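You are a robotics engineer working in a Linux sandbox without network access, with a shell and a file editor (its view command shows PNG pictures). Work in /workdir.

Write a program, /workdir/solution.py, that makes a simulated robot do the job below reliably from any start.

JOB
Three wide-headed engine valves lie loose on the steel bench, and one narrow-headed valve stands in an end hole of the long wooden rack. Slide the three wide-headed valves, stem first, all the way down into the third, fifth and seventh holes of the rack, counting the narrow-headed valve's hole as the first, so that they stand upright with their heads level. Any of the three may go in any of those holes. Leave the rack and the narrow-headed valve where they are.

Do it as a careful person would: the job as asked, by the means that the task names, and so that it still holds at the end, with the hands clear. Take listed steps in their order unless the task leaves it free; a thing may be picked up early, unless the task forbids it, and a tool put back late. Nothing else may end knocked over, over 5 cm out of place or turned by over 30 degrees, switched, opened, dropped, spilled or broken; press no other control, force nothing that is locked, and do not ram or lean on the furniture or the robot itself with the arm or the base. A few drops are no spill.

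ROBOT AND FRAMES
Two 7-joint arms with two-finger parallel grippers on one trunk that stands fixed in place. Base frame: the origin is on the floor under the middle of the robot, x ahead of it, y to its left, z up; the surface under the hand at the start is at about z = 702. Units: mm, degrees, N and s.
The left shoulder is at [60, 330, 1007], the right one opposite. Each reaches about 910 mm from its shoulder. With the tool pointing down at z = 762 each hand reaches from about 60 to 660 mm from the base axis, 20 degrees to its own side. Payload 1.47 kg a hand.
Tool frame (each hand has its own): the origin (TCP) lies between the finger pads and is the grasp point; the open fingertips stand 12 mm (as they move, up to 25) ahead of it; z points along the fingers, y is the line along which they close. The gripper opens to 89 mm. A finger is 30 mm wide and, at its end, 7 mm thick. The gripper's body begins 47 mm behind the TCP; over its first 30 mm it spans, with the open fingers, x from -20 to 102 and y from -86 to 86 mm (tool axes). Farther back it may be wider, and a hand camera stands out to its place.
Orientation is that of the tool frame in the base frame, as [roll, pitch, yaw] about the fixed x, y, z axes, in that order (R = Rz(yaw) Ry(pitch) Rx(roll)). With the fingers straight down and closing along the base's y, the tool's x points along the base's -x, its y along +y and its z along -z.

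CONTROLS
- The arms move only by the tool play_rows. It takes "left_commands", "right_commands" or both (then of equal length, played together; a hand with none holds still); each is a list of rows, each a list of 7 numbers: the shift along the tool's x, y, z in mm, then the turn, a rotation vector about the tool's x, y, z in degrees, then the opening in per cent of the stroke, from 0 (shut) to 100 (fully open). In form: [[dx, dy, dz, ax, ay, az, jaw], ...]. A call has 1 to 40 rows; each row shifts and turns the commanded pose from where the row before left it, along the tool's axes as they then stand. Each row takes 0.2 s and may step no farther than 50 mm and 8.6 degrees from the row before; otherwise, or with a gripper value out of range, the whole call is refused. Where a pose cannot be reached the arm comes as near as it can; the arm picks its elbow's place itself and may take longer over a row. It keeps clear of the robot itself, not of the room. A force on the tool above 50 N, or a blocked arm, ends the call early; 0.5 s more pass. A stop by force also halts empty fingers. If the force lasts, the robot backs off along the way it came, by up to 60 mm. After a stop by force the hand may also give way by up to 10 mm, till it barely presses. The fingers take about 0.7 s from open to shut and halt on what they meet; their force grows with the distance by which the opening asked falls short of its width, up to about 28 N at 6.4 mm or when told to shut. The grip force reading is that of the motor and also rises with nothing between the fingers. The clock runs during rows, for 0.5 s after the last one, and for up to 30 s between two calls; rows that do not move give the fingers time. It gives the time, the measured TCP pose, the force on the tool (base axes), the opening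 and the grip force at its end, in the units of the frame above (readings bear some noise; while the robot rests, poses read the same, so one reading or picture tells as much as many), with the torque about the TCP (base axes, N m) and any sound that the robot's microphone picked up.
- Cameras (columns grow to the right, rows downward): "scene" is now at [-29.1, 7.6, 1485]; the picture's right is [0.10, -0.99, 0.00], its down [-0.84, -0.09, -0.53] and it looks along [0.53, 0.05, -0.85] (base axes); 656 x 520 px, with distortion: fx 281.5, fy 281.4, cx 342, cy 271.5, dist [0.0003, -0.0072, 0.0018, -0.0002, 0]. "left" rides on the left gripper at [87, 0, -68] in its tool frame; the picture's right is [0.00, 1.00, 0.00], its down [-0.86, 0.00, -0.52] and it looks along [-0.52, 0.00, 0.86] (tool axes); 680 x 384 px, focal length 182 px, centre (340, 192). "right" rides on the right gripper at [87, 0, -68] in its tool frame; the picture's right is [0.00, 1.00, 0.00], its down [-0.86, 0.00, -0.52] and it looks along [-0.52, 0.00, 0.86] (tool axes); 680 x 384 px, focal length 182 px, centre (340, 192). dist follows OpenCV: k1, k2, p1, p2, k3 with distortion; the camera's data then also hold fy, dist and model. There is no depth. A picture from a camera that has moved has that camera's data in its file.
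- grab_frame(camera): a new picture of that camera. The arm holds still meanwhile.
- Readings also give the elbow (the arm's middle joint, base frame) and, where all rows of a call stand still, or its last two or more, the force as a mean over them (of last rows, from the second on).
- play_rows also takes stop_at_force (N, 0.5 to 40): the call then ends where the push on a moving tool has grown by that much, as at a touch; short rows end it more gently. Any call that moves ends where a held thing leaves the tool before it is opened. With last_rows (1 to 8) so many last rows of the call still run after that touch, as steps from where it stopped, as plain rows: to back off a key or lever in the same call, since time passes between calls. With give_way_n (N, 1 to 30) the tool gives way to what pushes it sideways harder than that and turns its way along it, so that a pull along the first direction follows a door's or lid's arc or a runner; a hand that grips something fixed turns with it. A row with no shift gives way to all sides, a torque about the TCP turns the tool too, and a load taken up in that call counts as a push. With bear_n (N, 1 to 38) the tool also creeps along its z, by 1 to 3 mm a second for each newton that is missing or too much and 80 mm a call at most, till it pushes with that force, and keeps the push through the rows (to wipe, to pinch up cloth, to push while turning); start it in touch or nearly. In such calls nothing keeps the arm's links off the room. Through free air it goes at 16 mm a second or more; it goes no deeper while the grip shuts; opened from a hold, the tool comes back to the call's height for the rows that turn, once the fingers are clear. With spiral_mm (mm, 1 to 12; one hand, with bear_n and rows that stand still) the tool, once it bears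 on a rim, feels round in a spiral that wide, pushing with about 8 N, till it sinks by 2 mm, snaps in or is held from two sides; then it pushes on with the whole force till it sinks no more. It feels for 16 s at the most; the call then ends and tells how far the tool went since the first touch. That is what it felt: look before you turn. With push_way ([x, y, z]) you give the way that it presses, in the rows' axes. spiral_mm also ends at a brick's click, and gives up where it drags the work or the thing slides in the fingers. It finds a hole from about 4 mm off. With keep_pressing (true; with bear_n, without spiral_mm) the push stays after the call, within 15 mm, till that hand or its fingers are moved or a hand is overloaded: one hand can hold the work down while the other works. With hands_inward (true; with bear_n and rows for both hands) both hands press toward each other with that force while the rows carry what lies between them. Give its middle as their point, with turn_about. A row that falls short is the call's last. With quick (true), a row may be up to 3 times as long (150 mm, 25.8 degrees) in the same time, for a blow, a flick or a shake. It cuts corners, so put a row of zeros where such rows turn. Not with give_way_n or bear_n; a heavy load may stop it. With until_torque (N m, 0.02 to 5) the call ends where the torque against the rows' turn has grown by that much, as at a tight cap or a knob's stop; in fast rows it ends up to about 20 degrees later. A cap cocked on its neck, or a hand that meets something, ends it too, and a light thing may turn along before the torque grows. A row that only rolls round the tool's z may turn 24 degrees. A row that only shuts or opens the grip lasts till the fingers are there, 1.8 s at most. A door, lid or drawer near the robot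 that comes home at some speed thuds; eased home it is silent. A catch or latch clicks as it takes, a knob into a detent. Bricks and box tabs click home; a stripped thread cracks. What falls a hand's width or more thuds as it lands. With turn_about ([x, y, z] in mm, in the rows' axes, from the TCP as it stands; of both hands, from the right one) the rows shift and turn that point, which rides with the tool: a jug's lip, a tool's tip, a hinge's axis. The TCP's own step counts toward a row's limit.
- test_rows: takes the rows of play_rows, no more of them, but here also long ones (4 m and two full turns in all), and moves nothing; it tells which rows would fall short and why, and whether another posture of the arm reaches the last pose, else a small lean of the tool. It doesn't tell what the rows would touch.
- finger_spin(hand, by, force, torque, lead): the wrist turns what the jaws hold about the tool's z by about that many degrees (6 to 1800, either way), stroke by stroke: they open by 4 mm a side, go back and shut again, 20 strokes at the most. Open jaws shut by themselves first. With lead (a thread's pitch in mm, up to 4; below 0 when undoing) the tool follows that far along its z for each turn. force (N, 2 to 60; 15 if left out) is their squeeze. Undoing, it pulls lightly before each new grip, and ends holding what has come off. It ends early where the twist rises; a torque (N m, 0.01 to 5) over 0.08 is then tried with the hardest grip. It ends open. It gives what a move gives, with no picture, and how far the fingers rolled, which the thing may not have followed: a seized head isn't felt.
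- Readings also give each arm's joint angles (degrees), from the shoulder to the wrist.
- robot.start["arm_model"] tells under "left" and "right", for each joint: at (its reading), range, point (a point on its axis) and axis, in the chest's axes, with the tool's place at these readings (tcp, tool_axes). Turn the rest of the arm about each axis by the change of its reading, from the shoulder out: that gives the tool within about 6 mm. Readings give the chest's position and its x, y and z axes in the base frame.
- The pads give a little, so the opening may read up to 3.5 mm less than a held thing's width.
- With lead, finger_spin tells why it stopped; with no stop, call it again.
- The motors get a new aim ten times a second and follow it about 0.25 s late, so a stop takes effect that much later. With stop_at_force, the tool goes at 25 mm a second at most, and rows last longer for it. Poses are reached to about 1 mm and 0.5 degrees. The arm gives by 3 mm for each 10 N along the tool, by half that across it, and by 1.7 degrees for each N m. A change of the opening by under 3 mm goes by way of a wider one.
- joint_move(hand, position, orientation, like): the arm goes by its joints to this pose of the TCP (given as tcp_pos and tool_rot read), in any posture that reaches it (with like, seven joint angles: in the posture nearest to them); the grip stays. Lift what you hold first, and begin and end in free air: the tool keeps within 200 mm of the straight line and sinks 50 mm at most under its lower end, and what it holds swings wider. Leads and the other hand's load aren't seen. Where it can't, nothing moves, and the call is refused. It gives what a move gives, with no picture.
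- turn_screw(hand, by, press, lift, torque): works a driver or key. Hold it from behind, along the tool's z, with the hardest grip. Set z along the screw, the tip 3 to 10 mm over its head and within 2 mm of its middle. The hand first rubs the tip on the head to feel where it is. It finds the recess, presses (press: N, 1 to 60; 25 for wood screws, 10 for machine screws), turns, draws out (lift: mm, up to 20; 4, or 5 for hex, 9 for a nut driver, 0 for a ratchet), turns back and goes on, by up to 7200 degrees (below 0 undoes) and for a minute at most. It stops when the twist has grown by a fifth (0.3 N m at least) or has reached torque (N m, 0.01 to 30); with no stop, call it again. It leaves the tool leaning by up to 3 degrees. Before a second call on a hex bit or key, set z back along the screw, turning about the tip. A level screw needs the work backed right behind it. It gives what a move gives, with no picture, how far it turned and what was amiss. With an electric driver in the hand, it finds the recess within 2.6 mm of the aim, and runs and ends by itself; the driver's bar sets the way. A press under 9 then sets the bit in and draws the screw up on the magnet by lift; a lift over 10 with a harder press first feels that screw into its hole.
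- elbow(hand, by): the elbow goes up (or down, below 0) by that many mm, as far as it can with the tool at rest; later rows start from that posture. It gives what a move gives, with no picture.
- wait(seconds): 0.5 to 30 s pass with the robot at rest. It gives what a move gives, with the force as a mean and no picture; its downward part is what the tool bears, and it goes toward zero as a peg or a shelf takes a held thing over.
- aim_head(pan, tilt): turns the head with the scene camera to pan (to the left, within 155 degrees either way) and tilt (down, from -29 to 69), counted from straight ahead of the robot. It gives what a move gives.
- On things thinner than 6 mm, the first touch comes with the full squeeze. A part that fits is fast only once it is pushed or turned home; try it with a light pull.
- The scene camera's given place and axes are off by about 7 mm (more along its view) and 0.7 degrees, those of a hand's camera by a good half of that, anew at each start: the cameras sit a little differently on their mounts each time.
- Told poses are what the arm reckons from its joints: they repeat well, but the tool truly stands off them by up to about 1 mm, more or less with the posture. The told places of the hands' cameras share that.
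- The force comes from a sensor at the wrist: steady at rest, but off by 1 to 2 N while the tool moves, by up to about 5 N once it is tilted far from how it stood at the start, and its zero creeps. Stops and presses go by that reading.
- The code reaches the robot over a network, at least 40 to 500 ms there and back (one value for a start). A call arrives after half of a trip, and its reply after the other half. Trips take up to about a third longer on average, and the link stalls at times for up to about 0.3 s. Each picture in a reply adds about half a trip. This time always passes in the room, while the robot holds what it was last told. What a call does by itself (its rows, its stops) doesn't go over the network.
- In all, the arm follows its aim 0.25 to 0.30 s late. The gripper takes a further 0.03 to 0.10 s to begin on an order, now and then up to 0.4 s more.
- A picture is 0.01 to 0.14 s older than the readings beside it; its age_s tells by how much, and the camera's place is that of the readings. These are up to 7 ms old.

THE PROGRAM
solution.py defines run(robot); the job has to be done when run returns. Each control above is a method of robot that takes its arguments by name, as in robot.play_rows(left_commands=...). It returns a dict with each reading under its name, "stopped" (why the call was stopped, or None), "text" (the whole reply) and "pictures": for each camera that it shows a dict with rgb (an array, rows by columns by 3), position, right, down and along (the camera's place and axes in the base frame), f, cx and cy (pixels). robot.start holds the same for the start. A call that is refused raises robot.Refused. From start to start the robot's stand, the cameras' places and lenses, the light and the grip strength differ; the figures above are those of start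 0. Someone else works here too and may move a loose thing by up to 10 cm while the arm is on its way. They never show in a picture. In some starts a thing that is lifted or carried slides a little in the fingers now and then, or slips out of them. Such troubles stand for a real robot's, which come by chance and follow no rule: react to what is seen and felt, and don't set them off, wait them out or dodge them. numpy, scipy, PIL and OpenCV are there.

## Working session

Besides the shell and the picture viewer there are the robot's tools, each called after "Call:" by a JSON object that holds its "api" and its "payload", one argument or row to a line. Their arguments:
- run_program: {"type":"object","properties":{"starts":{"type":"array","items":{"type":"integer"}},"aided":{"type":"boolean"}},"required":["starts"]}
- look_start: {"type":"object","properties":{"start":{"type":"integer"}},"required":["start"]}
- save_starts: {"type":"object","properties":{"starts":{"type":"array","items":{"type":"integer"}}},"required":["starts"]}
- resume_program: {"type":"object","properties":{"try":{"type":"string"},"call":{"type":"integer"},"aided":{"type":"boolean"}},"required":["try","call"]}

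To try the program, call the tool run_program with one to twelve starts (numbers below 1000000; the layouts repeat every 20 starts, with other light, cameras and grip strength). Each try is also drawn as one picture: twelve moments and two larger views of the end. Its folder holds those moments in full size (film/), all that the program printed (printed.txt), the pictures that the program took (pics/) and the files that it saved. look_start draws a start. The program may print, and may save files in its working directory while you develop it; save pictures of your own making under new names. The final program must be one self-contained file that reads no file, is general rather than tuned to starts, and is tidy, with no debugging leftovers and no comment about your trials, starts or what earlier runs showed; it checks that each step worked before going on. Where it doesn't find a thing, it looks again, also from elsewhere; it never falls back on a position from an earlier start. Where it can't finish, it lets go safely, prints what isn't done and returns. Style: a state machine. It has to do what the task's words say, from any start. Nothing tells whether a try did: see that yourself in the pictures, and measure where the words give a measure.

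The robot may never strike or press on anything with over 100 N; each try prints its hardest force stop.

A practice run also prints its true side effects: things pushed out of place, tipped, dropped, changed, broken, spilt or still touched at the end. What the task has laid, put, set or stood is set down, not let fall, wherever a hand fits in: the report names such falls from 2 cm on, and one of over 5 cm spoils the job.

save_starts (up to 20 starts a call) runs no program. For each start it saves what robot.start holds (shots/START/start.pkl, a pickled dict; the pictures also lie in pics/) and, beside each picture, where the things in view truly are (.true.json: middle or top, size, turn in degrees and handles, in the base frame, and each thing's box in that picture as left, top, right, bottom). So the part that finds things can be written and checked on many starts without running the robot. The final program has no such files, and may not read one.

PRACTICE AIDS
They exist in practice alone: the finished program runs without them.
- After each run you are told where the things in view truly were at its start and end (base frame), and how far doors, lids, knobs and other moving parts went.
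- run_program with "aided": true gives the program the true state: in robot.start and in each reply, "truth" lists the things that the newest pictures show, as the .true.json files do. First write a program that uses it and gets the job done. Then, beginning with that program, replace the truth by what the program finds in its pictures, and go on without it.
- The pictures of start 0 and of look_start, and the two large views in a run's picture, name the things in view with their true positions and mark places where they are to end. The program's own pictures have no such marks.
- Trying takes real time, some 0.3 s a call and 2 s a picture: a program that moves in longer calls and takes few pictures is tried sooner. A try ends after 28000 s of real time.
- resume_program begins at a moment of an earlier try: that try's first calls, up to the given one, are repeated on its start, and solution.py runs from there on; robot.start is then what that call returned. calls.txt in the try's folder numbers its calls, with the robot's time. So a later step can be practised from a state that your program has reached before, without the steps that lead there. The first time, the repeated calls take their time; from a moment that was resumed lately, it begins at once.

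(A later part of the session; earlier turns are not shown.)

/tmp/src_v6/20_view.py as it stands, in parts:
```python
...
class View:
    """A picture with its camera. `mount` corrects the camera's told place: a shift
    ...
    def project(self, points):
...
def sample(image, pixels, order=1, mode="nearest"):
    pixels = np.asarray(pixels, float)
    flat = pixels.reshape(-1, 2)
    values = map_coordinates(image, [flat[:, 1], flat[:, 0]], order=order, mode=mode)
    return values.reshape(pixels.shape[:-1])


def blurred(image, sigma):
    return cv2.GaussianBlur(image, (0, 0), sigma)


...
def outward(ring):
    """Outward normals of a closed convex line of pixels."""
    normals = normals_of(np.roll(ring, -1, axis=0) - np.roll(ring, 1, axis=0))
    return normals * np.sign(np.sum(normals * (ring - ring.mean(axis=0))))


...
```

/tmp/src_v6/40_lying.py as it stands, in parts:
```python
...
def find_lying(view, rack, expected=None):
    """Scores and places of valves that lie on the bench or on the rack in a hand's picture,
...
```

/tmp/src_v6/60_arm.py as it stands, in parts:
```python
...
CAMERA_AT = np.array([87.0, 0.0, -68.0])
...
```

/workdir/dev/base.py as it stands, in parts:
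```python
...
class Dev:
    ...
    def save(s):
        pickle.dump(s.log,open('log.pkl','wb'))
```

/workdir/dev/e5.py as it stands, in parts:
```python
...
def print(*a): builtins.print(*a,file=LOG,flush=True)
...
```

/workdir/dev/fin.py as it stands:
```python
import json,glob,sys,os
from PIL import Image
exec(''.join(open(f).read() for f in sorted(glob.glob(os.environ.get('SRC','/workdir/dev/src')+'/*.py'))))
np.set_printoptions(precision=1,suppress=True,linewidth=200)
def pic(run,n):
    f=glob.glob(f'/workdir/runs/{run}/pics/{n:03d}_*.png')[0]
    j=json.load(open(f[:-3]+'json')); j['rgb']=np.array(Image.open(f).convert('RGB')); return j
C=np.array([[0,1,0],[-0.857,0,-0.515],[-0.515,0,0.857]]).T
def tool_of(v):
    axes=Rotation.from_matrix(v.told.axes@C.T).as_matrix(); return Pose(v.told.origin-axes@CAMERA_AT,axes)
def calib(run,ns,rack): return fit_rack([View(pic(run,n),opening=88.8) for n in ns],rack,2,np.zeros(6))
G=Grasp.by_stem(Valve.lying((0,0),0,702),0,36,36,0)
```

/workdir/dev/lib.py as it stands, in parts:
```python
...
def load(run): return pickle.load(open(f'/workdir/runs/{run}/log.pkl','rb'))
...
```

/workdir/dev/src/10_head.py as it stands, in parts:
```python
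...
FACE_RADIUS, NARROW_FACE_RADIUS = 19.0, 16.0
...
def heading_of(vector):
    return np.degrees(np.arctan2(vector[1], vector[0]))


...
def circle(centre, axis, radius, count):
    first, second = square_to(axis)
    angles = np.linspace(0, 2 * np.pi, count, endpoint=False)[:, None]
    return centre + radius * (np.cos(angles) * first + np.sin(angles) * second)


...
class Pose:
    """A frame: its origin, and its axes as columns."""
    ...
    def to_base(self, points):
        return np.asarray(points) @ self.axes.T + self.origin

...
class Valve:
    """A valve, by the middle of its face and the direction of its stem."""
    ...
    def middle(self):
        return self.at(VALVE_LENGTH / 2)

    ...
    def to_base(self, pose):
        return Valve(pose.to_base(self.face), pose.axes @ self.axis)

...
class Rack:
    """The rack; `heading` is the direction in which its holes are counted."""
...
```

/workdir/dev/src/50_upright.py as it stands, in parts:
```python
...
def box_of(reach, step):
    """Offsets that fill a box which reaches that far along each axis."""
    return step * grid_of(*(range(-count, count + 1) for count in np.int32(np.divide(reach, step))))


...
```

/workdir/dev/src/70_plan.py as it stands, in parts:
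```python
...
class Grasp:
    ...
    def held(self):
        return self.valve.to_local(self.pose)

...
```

View /workdir/runs/041_start134/film.png

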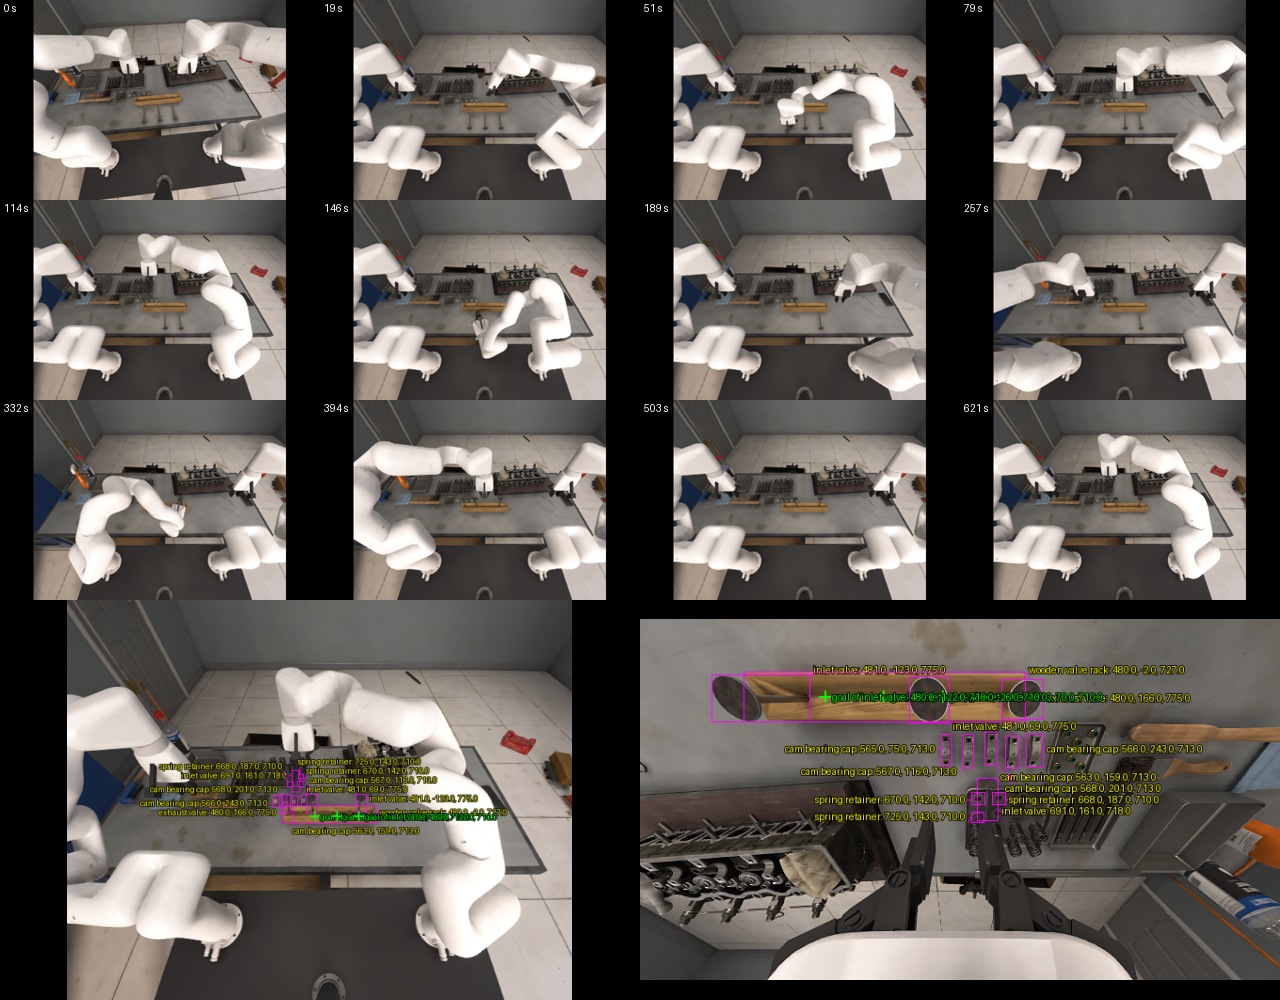

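```bash
cd /workdir/dev; cat > t_list.py <<'EOF'
exec(open('/workdir/dev/fin.py').read())
run=sys.argv[1]; lo,hi=int(sys.argv[2]),int(sys.argv[3])
for f in sorted(glob.glob(f'/workdir/runs/{run}/pics/*.png')):
    n=int(os.path.basename(f)[:3])
    if 'scene' in f or not lo<=n<=hi or n==0: continue
    j=json.load(open(f[:-3]+'json'))
    axes=np.column_stack([j['right'],j['down'],j['along']]); A=Rotation.from_matrix(axes@C.T).as_matrix()
    o=np.array(j['position'])-A@CAMERA_AT
    print(n,os.path.basename(f)[4],o.round().astype(int),'h%.0f'%heading_of(-A[:,0]),'zz%.1f'%A[2,2],end=' | ')
EOF
python3 t_list.py 041_start131 0 420; echo; echo; python3 t_list.py 041_start134 0 420
```

```text
11 l [428  -5 967] h0 zz-1.0 | 15 l [460  15 967] h90 zz-0.9 | 18 l [393  -5 967] h180 zz-1.0 | 22 l [398  -2 967] h180 zz-1.0 | 30 l [ 328 -123  803] h3 zz-1.0 | 34 l [ 325 -126  729] h1 zz-1.0 | 39 l [398  -3 968] h179 zz-1.0 | 43 l [428  -3 968] h-0 zz-1.0 | 47 l [385 218 967] h180 zz-1.0 | 51 l [ 382 -223  967] h180 zz-1.0 | 55 l [569  96 967] h-0 zz-1.0 | 59 l [ 568 -104  967] h-0 zz-1.0 | 67 l [327  -3 804] h2 zz-1.0 | 71 l [325  -4 729] h-0 zz-1.0 | 76 l [398  -3 967] h180 zz-1.0 | 80 l [429  -3 968] h-0 zz-1.0 | 84 l [384 217 967] h180 zz-1.0 | 87 l [ 382 -223  967] h180 zz-1.0 | 91 l [569  97 968] h-0 zz-1.0 | 94 l [ 568 -104  968] h-0 zz-1.0 | 100 _ [ 570 -102  967] h-0 zz-1.0 | 100 _ [571  98 967] h-0 zz-1.0 | 101 _ [331 -98 805] h-4 zz-1.0 | 101 _ [328 -98 728] h-6 zz-1.0 | 101 _ [400  -1 967] h180 zz-1.0 | 101 l [333 106 878] h5 zz-1.0 | 102 _ [430  -1 967] h-0 zz-1.0 | 102 _ [386 218 967] h180 zz-1.0 | 102 _ [ 381 -225  967] h180 zz-1.0 | 103 _ [570  98 967] h-0 zz-1.0 | 103 _ [ 569 -102  966] h-0 zz-1.0 | 103 _ [400  -1 967] h180 zz-1.0 | 104 _ [430  -1 967] h-0 zz-1.0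 | 104 _ [ 384 -221  967] h180 zz-1.0 | 104 _ [386 219 967] h180 zz-1.0 | 105 _ [ 570 -102  967] h-0 zz-1.0 | 105 _ [570  98 967] h-0 zz-1.0 | 105 l [326 115 877] h0 zz-1.0 | 106 _ [329 -97 804] h-5 zz-1.0 | 106 _ [330 -97 728] h-6 zz-1.0 | 122 l [398  -3 967] h179 zz-1.0 | 126 l [428  -3 967] h-0 zz-1.0 | 129 l [385 217 967] h180 zz-1.0 | 133 l [ 382 -223  967] h180 zz-1.0 | 136 l [569  96 967] h-0 zz-1.0 | 140 l [ 568 -104  968] h-0 zz-1.0 | 147 l [329  57 804] h0 zz-1.0 | 150 l [329  57 729] h-0 zz-1.0 | 154 l [345  50 815] h164 zz-0.1 | 156 l [ 471 -118  874] h167 zz-0.1 | 158 l [ 468 -119  874] h169 zz-0.1 | 161 l [ 469 -119  806] h169 zz-0.1 | 165 l [ 469 -119  806] h169 zz-0.1 | 170 l [398  -3 968] h180 zz-1.0 | 174 l [429  -3 967] h-0 zz-1.0 | 177 l [385 217 967] h180 zz-1.0 | 181 l [ 382 -223  967] h180 zz-1.0 | 184 l [569  96 967] h-0 zz-1.0 | 188 l [ 568 -104  968] h-0 zz-1.0 | 194 l [ 327 -123  804] h3 zz-1.0 | 198 l [ 326 -126  730] h1 zz-1.0 | 202 l [398  -2 968] h180 zz-1.0 | 206 l [428  -3 968] h-0 zz-1.0 | 209 l [385 218 967] h180 zz-1.0 | 212 l [ 381 -223  967] h180 zz-1.0 | 216 l [569  96 967] h-0 zz-1.0 | 219 l [ 567 -104  968] h-0 zz-1.0 | 226 l [327  -2 877] h2 zz-1.0 | 241 l [398  -3 967] h180 zz-1.0 | 244 l [428  -3 967] h-0 zz-1.0 | 248 l [385 217 968] h180 zz-1.0 | 251 l [ 382 -223  967] h180 zz-1.0 | 254 l [569  96 968] h-0 zz-1.0 | 257 l [ 568 -104  967] h-0 zz-1.0 | 264 l [332  57 804] h2 zz-1.0 | 267 l [329  56 729] h2 zz-1.0 | 270 l [345 -49 815] h164 zz-0.1 | 273 l [471 -24 873] h169 zz-0.1 | 275 l [469 -22 873] h169 zz-0.1 | 278 l [468 -23 805] h169 zz-0.1 | 281 l [468 -24 805] h169 zz-0.1 | 286 l [399  -2 968] h179 zz-1.0 | 289 l [428  -3 968] h-0 zz-1.0 | 293 l [385 217 968] h180 zz-1.0 | 296 l [ 382 -222  967] h180 zz-1.0 | 299 l [569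  96 968] h-0 zz-1.0 | 302 l [ 568 -104  968] h-0 zz-1.0 | 309 r [439  -3 967] h-0 zz-1.0 | 312 r [461 -20 967] h-90 zz-0.9 | 315 r [393   0 967] h180 zz-1.0 | 318 r [399  -2 967] h180 zz-1.0 | 321 r [429  -1 967] h0 zz-1.0 | 325 r [ 384 -222  967] h-180 zz-1.0 | 328 r [383 218 967] h-180 zz-1.0 | 331 r [ 569 -101  967] h-0 zz-1.0 | 334 r [568  99 966] h0 zz-1.0 | 341 r [ 330 -122  803] h1 zz-1.0 | 344 r [ 326 -124  729] h1 zz-1.0 | 348 r [399  -2 967] h-180 zz-1.0 | 351 r [429  -1 967] h0 zz-1.0 | 355 r [ 384 -222  967] h-180 zz-1.0 | 358 r [383 218 967] h-180 zz-1.0 | 361 r [ 569 -101  967] h0 zz-1.0 | 364 r [568  99 967] h0 zz-1.0 | 373 l [ 330 -123  804] h2 zz-1.0 | 376 l [ 325 -126  729] h1 zz-1.0 | 380 l [398  -2 967] h-180 zz-1.0 | 383 l [428  -2 967] h0 zz-1.0 | 386 l [383 218 967] h-180 zz-1.0 | 390 l [ 380 -225  967] h180 zz-1.0 | 393 l [570  98 967] h-0 zz-1.0 | 396 l [ 570 -102  967] h-0 zz-1.0 | 402 l [ 326 -123  878] h1 zz-1.0 | 417 l [399  -1 967] h180 zz-1.0 | 

12 r [433   4 967] h-0 zz-1.0 | 16 r [465 -26 966] h-90 zz-0.9 | 19 r [397  -5 967] h-180 zz-1.0 | 23 r [396  -3 967] h-180 zz-1.0 | 31 r [325 115 803] h2 zz-1.0 | 35 r [324 115 729] h2 zz-1.0 | 39 r [344 112 814] h-164 zz-0.1 | 46 r [397  -3 967] h-180 zz-1.0 | 50 r [427  -3 966] h-0 zz-1.0 | 54 r [ 381 -223  967] h-180 zz-1.0 | 58 r [382 217 967] h-180 zz-1.0 | 62 r [ 567 -103  967] h-0 zz-1.0 | 66 r [567  97 967] h-0 zz-1.0 | 74 r [326  -5 803] h2 zz-1.0 | 77 r [324  -4 729] h2 zz-1.0 | 82 r [343  44 815] h-164 zz-0.1 | 84 r [473  68 871] h-167 zz-0.1 | 86 r [470  67 871] h-167 zz-0.1 | 90 r [470  67 807] h-162 zz-0.1 | 93 r [470  67 807] h-162 zz-0.1 | 99 r [397  -2 967] h180 zz-1.0 | 103 r [427  -3 967] h-0 zz-1.0 | 107 r [ 381 -223  967] h-180 zz-1.0 | 110 r [382 217 966] h-180 zz-1.0 | 114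 r [ 567 -103  967] h-0 zz-1.0 | 117 r [567  97 967] h-0 zz-1.0 | 124 l [436  23 966] h-0 zz-1.0 | 127 l [450  15 967] h90 zz-0.9 | 131 l [383  21 966] h-180 zz-1.0 | 134 l [398  -1 966] h-180 zz-1.0 | 137 l [426  -2 967] h-0 zz-1.0 | 141 l [384 219 967] h180 zz-1.0 | 144 l [ 382 -222  967] h180 zz-1.0 | 148 l [566  98 967] h-0 zz-1.0 | 151 l [ 566 -102  966] h-0 zz-1.0 | 158 l [ 326 -125  803] h1 zz-1.0 | 162 l [ 324 -124  728] h2 zz-1.0 | 165 l [ 344 -121  816] h161 zz-0.1 | 167 l [ 471 -118  873] h170 zz-0.1 | 169 l [ 469 -119  875] h166 zz-0.1 | 173 l [ 469 -121  808] h165 zz-0.1 | 176 l [ 469 -120  808] h165 zz-0.1 | 180 l [ 462 -118  874] h165 zz-0.1 | 182 l [ 468 -119  874] h166 zz-0.2 | 186 l [ 467 -120  808] h167 zz-0.2 | 189 l [ 467 -119  808] h167 zz-0.2 | 193 l [ 472 -121  874] h167 zz-0.2 | 195 l [ 467 -119  873] h167 zz-0.1 | 199 l [ 468 -120  807] h167 zz-0.1 | 202 l [ 468 -120  807] h167 zz-0.1 | 207 l [398  -1 966] h180 zz-1.0 | 211 l [426  -2 966] h0 zz-1.0 | 214 l [384 219 967] h180 zz-1.0 | 217 l [ 383 -222  967] h180 zz-1.0 | 221 l [566  98 967] h-0 zz-1.0 | 224 l [ 566 -102  967] h-0 zz-1.0 | 230 r [397  -3 967] h180 zz-1.0 | 233 r [427  -3 967] h-0 zz-1.0 | 236 r [ 381 -222  967] h180 zz-1.0 | 240 r [382 218 967] h180 zz-1.0 | 243 r [ 567 -103  967] h-0 zz-1.0 | 246 r [567  98 967] h-0 zz-1.0 | 252 l [398  -2 966] h180 zz-1.0 | 255 l [426  -2 967] h0 zz-1.0 | 258 l [384 218 966] h180 zz-1.0 | 262 l [ 382 -221  967] h180 zz-1.0 | 265 l [566  98 967] h-0 zz-1.0 | 268 l [ 565 -102  967] h-0 zz-1.0 | 274 r [397  -2 967] h-180 zz-1.0 | 277 r [427  -3 967] h-0 zz-1.0 | 280 r [ 382 -223  967] h180 zz-1.0 | 284 r [383 218 967] h180 zz-1.0 | 287 r [ 567 -103  967] h-0 zz-1.0 | 290 r [567  98 967] h-0 zz-1.0 | 
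```

```bash
cd /workdir/dev; python3 - <<'EOF'
exec(open('/workdir/dev/fin.py').read())
ims=[pic('041_start131',n)['rgb'] for n in (30,34,71,150,344,267)]
ims=[cv2.resize(i[130:384,190:490],None,fx=1.5,fy=1.5,interpolation=cv2.INTER_CUBIC) for i in ims]
Image.fromarray(np.vstack([np.hstack(ims[:3]),np.hstack(ims[3:])])).save('/tmp/a.png')
ims=[pic('041_start134',n)['rgb'] for n in (39,46,62,66)]
Image.fromarray(np.vstack([np.hstack(ims[:2]),np.hstack(ims[2:])])).save('/tmp/b.png')
EOF
ls ../runs/041_start134/pics/*.png | head -22 | xargs -n1 basename | tr '\n' ' '; cat ../runs/041_start134/pics/042* 2>/dev/null | head -c 0
```

```text
000_left.png 000_right.png 000_scene.png 008_scene.png 012_right.png 016_right.png 019_right.png 023_right.png 031_right.png 035_right.png 039_right.png 046_right.png 050_right.png 054_right.png 058_right.png 062_right.png 066_right.png 074_right.png 077_right.png 082_right.png 084_right.png 086_right.png 
```

View /tmp/a.png

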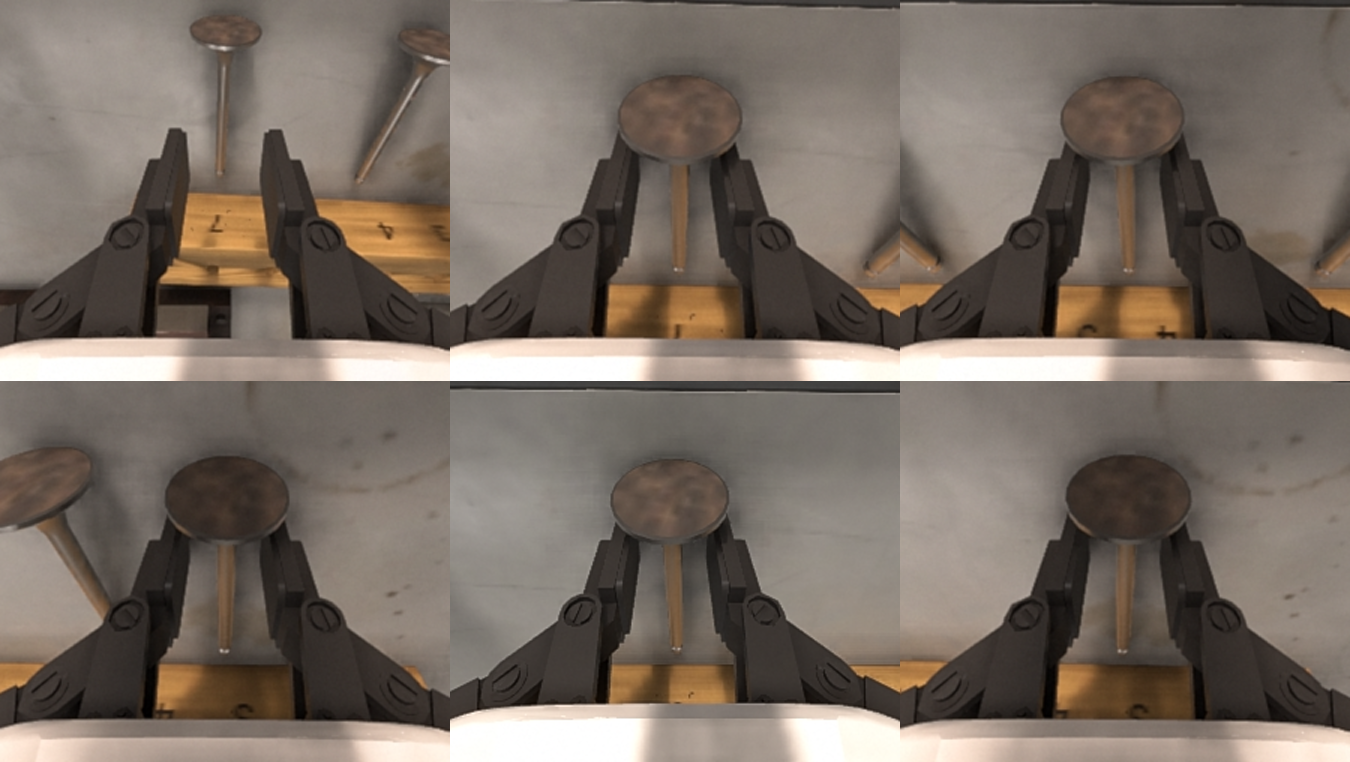

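View /tmp/b.png

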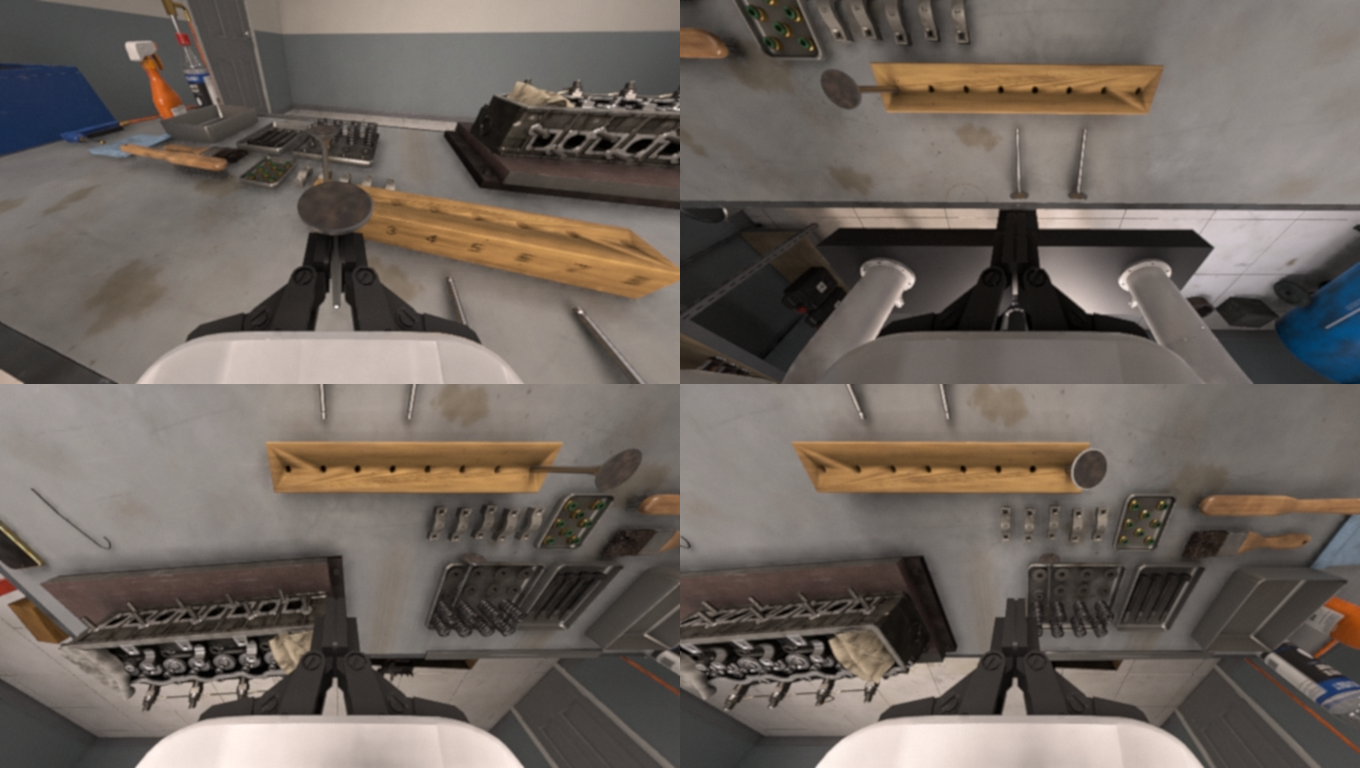

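```bash
cd /workdir/dev; cat > t_131.py <<'EOF'
exec(open('/workdir/dev/fin.py').read())
run='041_start131'
rack,mount=calib(run,(11,15,18),Rack(480,-2,270)); print(rack,mount)
DOUBTFUL=0.3
for n in (22,39,43,47,51):
    v=View(pic(run,n),mount,88.8 if n==22 else 32)
    print(n,[(round(s,2),x.middle[:2].round().tolist(),round(x.heading),round(x.tilt)) for s,x in find_lying(v,rack)][:6])
ims=[pic(run,n)['rgb'] for n in (22,43)]
Image.fromarray(np.vstack([cv2.resize(i[20:260,120:560],None,fx=2.5,fy=2.5,interpolation=cv2.INTER_CUBIC) for i in ims])).save('/tmp/a.png')
EOF
python3 t_131.py
```

```text
Rack(x=np.float64(480.6740571026754), y=np.float64(-3.057890033105326), heading=np.float64(269.6323959517779), bench=np.float64(702.0977181113284)) [ 0.4  0.4  1.2 -0.1 -0.1 -0.2]
22 [(np.float32(0.92), [356.0, -122.0], 4, 83), (np.float32(0.91), [358.0, -4.0], 1, 83), (np.float32(0.87), [358.0, 118.0], 2, 83), (np.float32(0.61), [327.0, 9.0], -11, 83), (np.float64(0.59), [482.0, 211.0], -96, 109), (np.float32(0.37), [582.0, 64.0], 1, 83)]
39 [(np.float32(0.9), [356.0, -3.0], 2, 83), (np.float32(0.89), [356.0, -122.0], 2, 83), (np.float32(0.89), [358.0, 117.0], 2, 83), (np.float64(0.58), [480.0, 213.0], -86, 117), (np.float32(0.53), [270.0, -171.0], -117, 83), (np.float32(0.51), [378.0, 108.0], 177, 83)]
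43 [(np.float32(0.87), [352.0, -3.0], 2, 83), (np.float32(0.83), [355.0, 117.0], 2, 83), (np.float32(0.77), [354.0, -121.0], 3, 83), (np.float64(0.48), [518.0, 204.0], -139, 109), (np.float32(0.41), [638.0, -229.0], 91, 83), (np.float32(0.31), [508.0, 271.0], -98, 83)]
47 [(np.float32(0.93), [356.0, 117.0], 2, 83), (np.float32(0.9), [355.0, -1.0], 2, 83), (np.float32(0.88), [355.0, -121.0], 1, 83), (np.float32(0.33), [577.0, 357.0], 11, 83)]
51 [(np.float32(0.86), [357.0, -122.0], 2, 83), (np.float32(0.83), [359.0, -3.0], 2, 83), (np.float32(0.69), [361.0, 110.0], 4, 83), (np.float32(0.65), [380.0, -131.0], 179, 83), (np.float32(0.51), [255.0, -316.0], 84, 83), (np.float32(0.51), [390.0, -30.0], 154, 60)]
```

View /tmp/a.png

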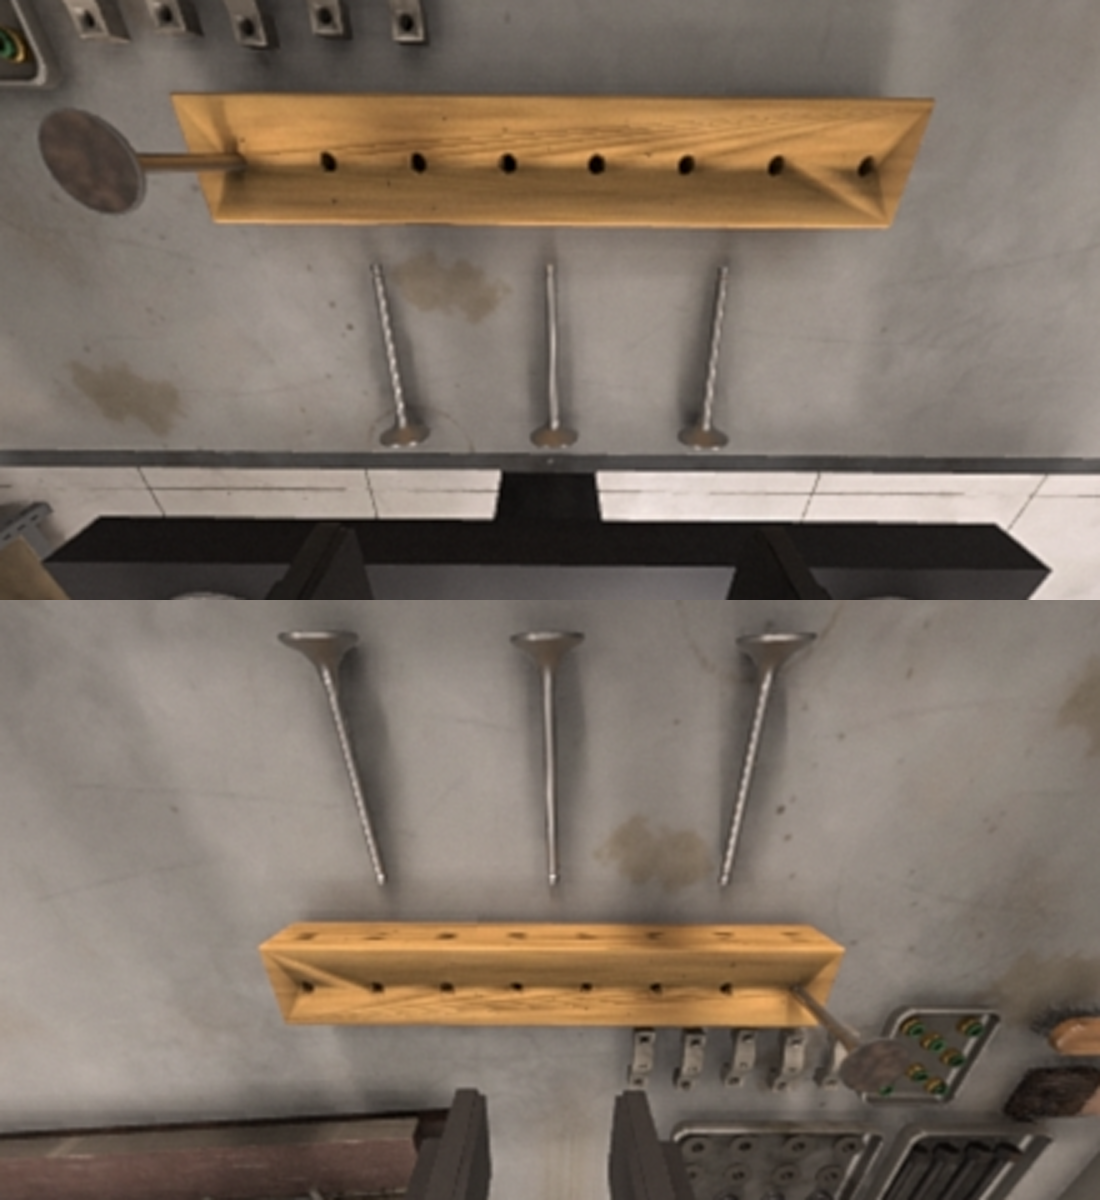

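```bash
cd /workdir/dev; cat > t_take.py <<'EOF'
exec(open('/workdir/dev/fin.py').read())
from multiprocessing import Pool
def mf(view, valve, shifts, mode):
    ring = circle(valve.face, valve.axis, FACE_RADIUS, 40)
    normals = outward(view.project(ring))
    pixels = view.project(ring + shifts[:, None])
    ims = {'grey':[view.shade], 'blue':[blurred(np.log(view.rgb[...,2]+20),0.7)]}
    ims['both']=ims['grey']+ims['blue']
    rises=[]
    for im in ims[mode]:
        outer, inner, deeper = (sample(im, pixels + by * normals) for by in (1.5, -1.5, -4.5))
        rises.append(outer - inner - np.abs(inner - deeper))
    rise=np.max(rises,axis=0)
    scores = np.clip(rise / 0.2, -0.1, 1).mean(axis=1) + 0.05 * rise.mean(axis=1)
    return scores.max(), shifts[scores.argmax()]
def job(run):
    out=[]
    for f in sorted(glob.glob(f'/workdir/runs/{run}/pics/*.png')):
        b=os.path.basename(f)
        if 'scene' in f or b.startswith('000'): continue
        j=json.load(open(f[:-3]+'json'))
        axes=np.column_stack([j['right'],j['down'],j['along']]); A=Rotation.from_matrix(axes@C.T).as_matrix()
        o=np.array(j['position'])-A@CAMERA_AT
        kind='take' if o[2]<735 and A[2,2]<-.95 else 'held' if abs(A[2,2])<.35 and o[2]>795 else None
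        if not kind: continue
        if kind=='held': kind='front' if o[0]<420 else 'over' if o[2]>850 else 'seat'
        if sum(k==kind for _,_,k,_ in out)>=4: continue
        j['rgb']=np.array(Image.open(f).convert('RGB')); v=View(j); tool=Pose(o,A)
        valve=G.held.to_base(tool)
        sh=box_of((8,8,3),1)@A.T if kind=='take' else box_of((22,3,18),1.5)@A.T
        r=[mf(v,valve,sh,m) for m in ('grey','blue','both')]
        null=mf(v,Valve(valve.face+A@(0,60,0),valve.axis),sh,'both')[0]
        out.append((run,b,kind,[x[0] for x in r]+[np.linalg.norm(r[0][1]-r[2][1]),null]))
    return out
runs=[os.path.basename(r) for r in sorted(glob.glob('/workdir/runs/*')) if os.path.basename(r)[:3] in ('020','022','024','032','037','038','039','040','041')]
with Pool(os.cpu_count()) as p: res=sum(p.map(job,runs),[])
np.set_printoptions(precision=2)
for kind in ('take','front','over','seat'):
    a=np.array([r[3] for r in res if r[2]==kind]); print(kind,len(a)); print(np.percentile(a,[0,2,10,50,98,100],axis=0))
    for r in sorted([r for r in res if r[2]==kind],key=lambda r:r[3][0])[:7]: print('   ',r[0],r[1],np.array(r[3]))
EOF
nproc; time python3 t_take.py
```

```text
2
take 171
[[ 0.18  0.35  0.35  0.   -0.03]
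 [ 0.28  0.38  0.39  0.   -0.03]
 [ 0.46  0.51  0.51  0.   -0.02]
 [ 0.72  0.75  0.76  0.   -0.  ]
 [ 0.95  0.96  0.97  2.24  0.1 ]
 [ 0.98  1.01  1.01  4.24  0.2 ]]
    041_start131 034_left.png [0.18 0.38 0.38 1.   0.05]
    038_start124 124_left.png [0.22 0.35 0.35 4.24 0.01]
    041_start131 1014_left.png [ 0.22  0.39  0.39  1.   -0.03]
    041_start131 071_left.png [0.28 0.42 0.43 0.   0.05]
    041_start134 162_left.png [0.29 0.36 0.36 0.   0.  ]
    041_start132 133_left.png [ 0.32  0.38  0.39  3.   -0.01]
    038_start124 160_right.png [0.35 0.49 0.51 3.16 0.03]
front 157
[[ 0.26  0.27  0.28  0.    0.09]
 [ 0.48  0.46  0.49  0.    0.11]
 [ 0.75  0.73  0.8   0.    0.12]
 [ 0.97  0.96  0.98  0.    0.18]
 [ 1.03  1.04  1.04  3.31  0.32]
 [ 1.04  1.04  1.04 16.22  0.34]]
    038_start125 103_left.png [0.26 0.27 0.28 0.   0.16]
    032_start116 120_right.png [0.29 0.32 0.33 3.   0.26]
    024_start111 168_right.png [ 0.41  0.41  0.42 16.22  0.23]
    037_start123 143_right.png [0.47 0.45 0.48 0.   0.25]
    032_start115 076_left.png [0.49 0.49 0.51 1.5  0.15]
    032_start117 040_right.png [0.53 0.53 0.55 0.   0.28]
    022_start12 103_left.png [0.56 0.57 0.57 0.   0.14]
over 168
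[[0.29 0.28 0.29 0.   0.24]
 [0.38 0.39 0.39 0.   0.27]
 [0.51 0.52 0.53 0.   0.3 ]
 [0.74 0.78 0.78 0.   0.34]
 [1.02 1.03 1.03 2.12 0.41]
 [1.03 1.04 1.04 2.12 0.46]]
    032_start116 125_right.png [0.29 0.28 0.29 0.   0.4 ]
    032_start116 123_right.png [0.29 0.29 0.3  0.   0.37]
    032_start117 044_right.png [0.36 0.38 0.38 0.   0.37]
    032_start117 042_right.png [0.37 0.38 0.38 0.   0.35]
    032_start113 080_left.png [0.39 0.41 0.41 0.   0.31]
    041_start134 084_right.png [0.43 0.43 0.44 0.   0.39]
    041_start134 086_right.png [0.43 0.44 0.45 0.   0.35]
seat 165
[[0.36 0.37 0.38 0.   0.12]
 [0.39 0.41 0.41 0.   0.13]
 [0.54 0.56 0.57 0.   0.19]
 [0.78 0.82 0.82 0.   0.25]
 [1.03 1.03 1.03 2.46 0.34]
 [1.03 1.04 1.04 9.6  0.36]]
    032_start117 051_right.png [0.36 0.37 0.38 0.   0.23]
    041_start130 065_right.png [0.38 0.4  0.4  9.6  0.27]
    032_start113 091_left.png [0.38 0.39 0.39 0.   0.23]
    032_start117 048_right.png [0.38 0.4  0.4  0.   0.26]
    041_start130 068_right.png [0.41 0.44 0.44 0.   0.27]
    032_start113 088_left.png [0.41 0.44 0.44 0.   0.22]
    041_start134 173_left.png [0.44 0.47 0.47 0.   0.13]
real	0m40.809s
user	1m11.671s
sys	0m7.081s
```

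```bash
cd /workdir/dev; python3 - <<'EOF'
exec(open('/workdir/dev/fin.py').read())
L=[('038_start124',124),('041_start134',162),('041_start132',133),('038_start125',103),('032_start116',120),('032_start116',125),('032_start117',44),('032_start113',80),('032_start117',51),('041_start130',65),('032_start113',91),('041_start134',173)]
ims=[cv2.resize(pic(r,n)['rgb'][140:300,260:420],None,fx=2,fy=2,interpolation=cv2.INTER_CUBIC) for r,n in L]
Image.fromarray(np.vstack([np.hstack(ims[i:i+4]) for i in (0,4,8)])).save('/tmp/a.png')
EOF
```

```text
(no output)
```

View /tmp/a.png

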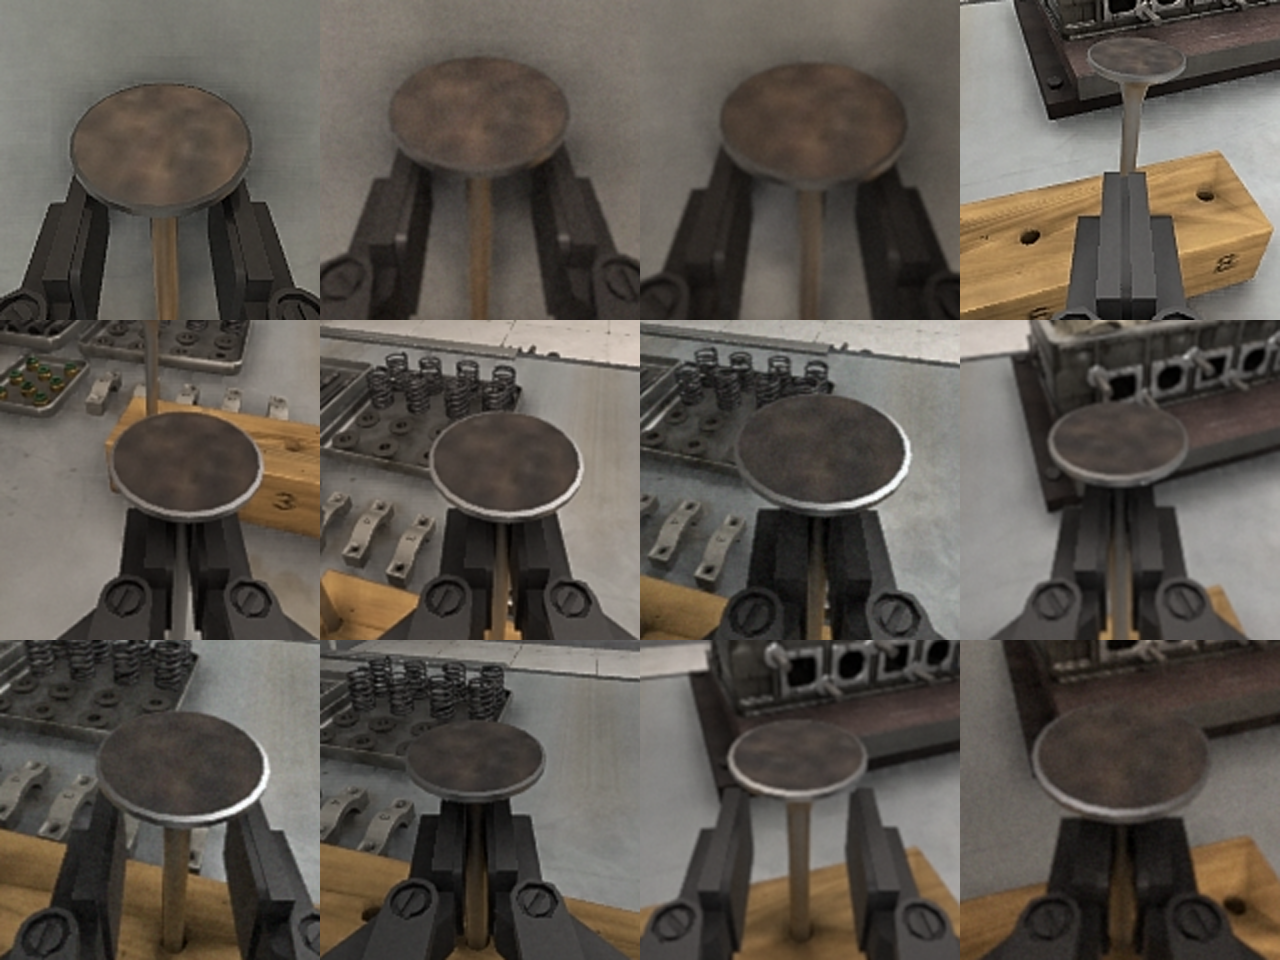

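```bash
cd /workdir/dev; sed -e "s/'blue':\[blurred(np.log(view.rgb\[...,2\]+20),0.7)\]/'blue':[1.5*blurred(np.log((view.rgb[...,2]+20)\/(view.rgb[...,0]+20)),1.0)]/" t_take.py > t_take2.py; grep -c "1.5\*blurred" t_take2.py; python3 t_take2.py
```

```text
1
take 171
[[0.18 0.1  0.39 0.   0.  ]
 [0.28 0.13 0.46 0.   0.  ]
 [0.46 0.18 0.56 0.   0.01]
 [0.72 0.32 0.76 0.   0.02]
 [0.95 0.59 0.95 3.92 0.1 ]
 [0.98 0.63 0.99 7.21 0.23]]
    041_start131 034_left.png [0.18 0.57 0.58 2.45 0.07]
    038_start124 124_left.png [0.22 0.4  0.41 3.32 0.02]
    041_start131 1014_left.png [0.22 0.59 0.59 2.24 0.  ]
    041_start131 071_left.png [0.28 0.59 0.61 2.83 0.08]
    041_start134 162_left.png [0.29 0.33 0.39 0.   0.02]
    041_start132 133_left.png [0.32 0.33 0.43 1.   0.01]
    038_start124 160_right.png [0.35 0.36 0.51 3.61 0.03]
front 157
[[0.26 0.12 0.3  0.   0.12]
 [0.48 0.13 0.51 0.   0.13]
 [0.75 0.16 0.79 0.   0.14]
 [0.97 0.24 0.97 0.   0.2 ]
 [1.03 0.54 1.03 1.87 0.43]
 [1.04 0.59 1.04 3.35 0.44]]
    038_start125 103_left.png [0.26 0.12 0.3  3.35 0.18]
    032_start116 120_right.png [0.29 0.28 0.41 3.35 0.39]
    024_start111 168_right.png [0.41 0.25 0.48 0.   0.37]
    037_start123 143_right.png [0.47 0.18 0.51 0.   0.35]
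    032_start115 076_left.png [0.49 0.2  0.52 0.   0.17]
    032_start117 040_right.png [0.53 0.19 0.56 0.   0.37]
    022_start12 103_left.png [0.56 0.13 0.59 0.   0.17]
over 168
[[0.29 0.08 0.3  0.   0.27]
 [0.38 0.12 0.43 0.   0.29]
 [0.51 0.17 0.55 0.   0.32]
 [0.74 0.33 0.82 0.   0.36]
 [1.02 0.67 1.02 3.94 0.43]
 [1.03 0.69 1.03 7.65 0.47]]
    032_start116 125_right.png [0.29 0.14 0.3  0.   0.42]
    032_start116 123_right.png [0.29 0.14 0.31 0.   0.39]
    032_start117 044_right.png [0.36 0.2  0.44 0.   0.41]
    032_start117 042_right.png [0.37 0.18 0.41 1.5  0.37]
    032_start113 080_left.png [0.39 0.08 0.42 4.24 0.33]
    041_start134 084_right.png [0.43 0.3  0.53 5.41 0.4 ]
    041_start134 086_right.png [0.43 0.3  0.53 5.41 0.38]
seat 165
[[ 0.36  0.1   0.4   0.    0.14]
 [ 0.39  0.11  0.45  0.    0.15]
 [ 0.54  0.17  0.56  0.    0.22]
 [ 0.78  0.32  0.84  0.    0.28]
 [ 1.03  0.61  1.03  3.14  0.42]
 [ 1.03  0.69  1.03 10.82  0.46]]
    032_start117 051_right.png [0.36 0.14 0.4  1.5  0.25]
    041_start130 065_right.png [0.38 0.2  0.44 8.08 0.29]
    032_start113 091_left.png [0.38 0.15 0.45 2.6  0.26]
    032_start117 048_right.png [0.38 0.18 0.41 0.   0.26]
    041_start130 068_right.png [ 0.41  0.17  0.46 10.82  0.31]
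    032_start113 088_left.png [0.41 0.16 0.45 0.   0.25]
    041_start134 173_left.png [0.44 0.2  0.48 0.   0.15]
```

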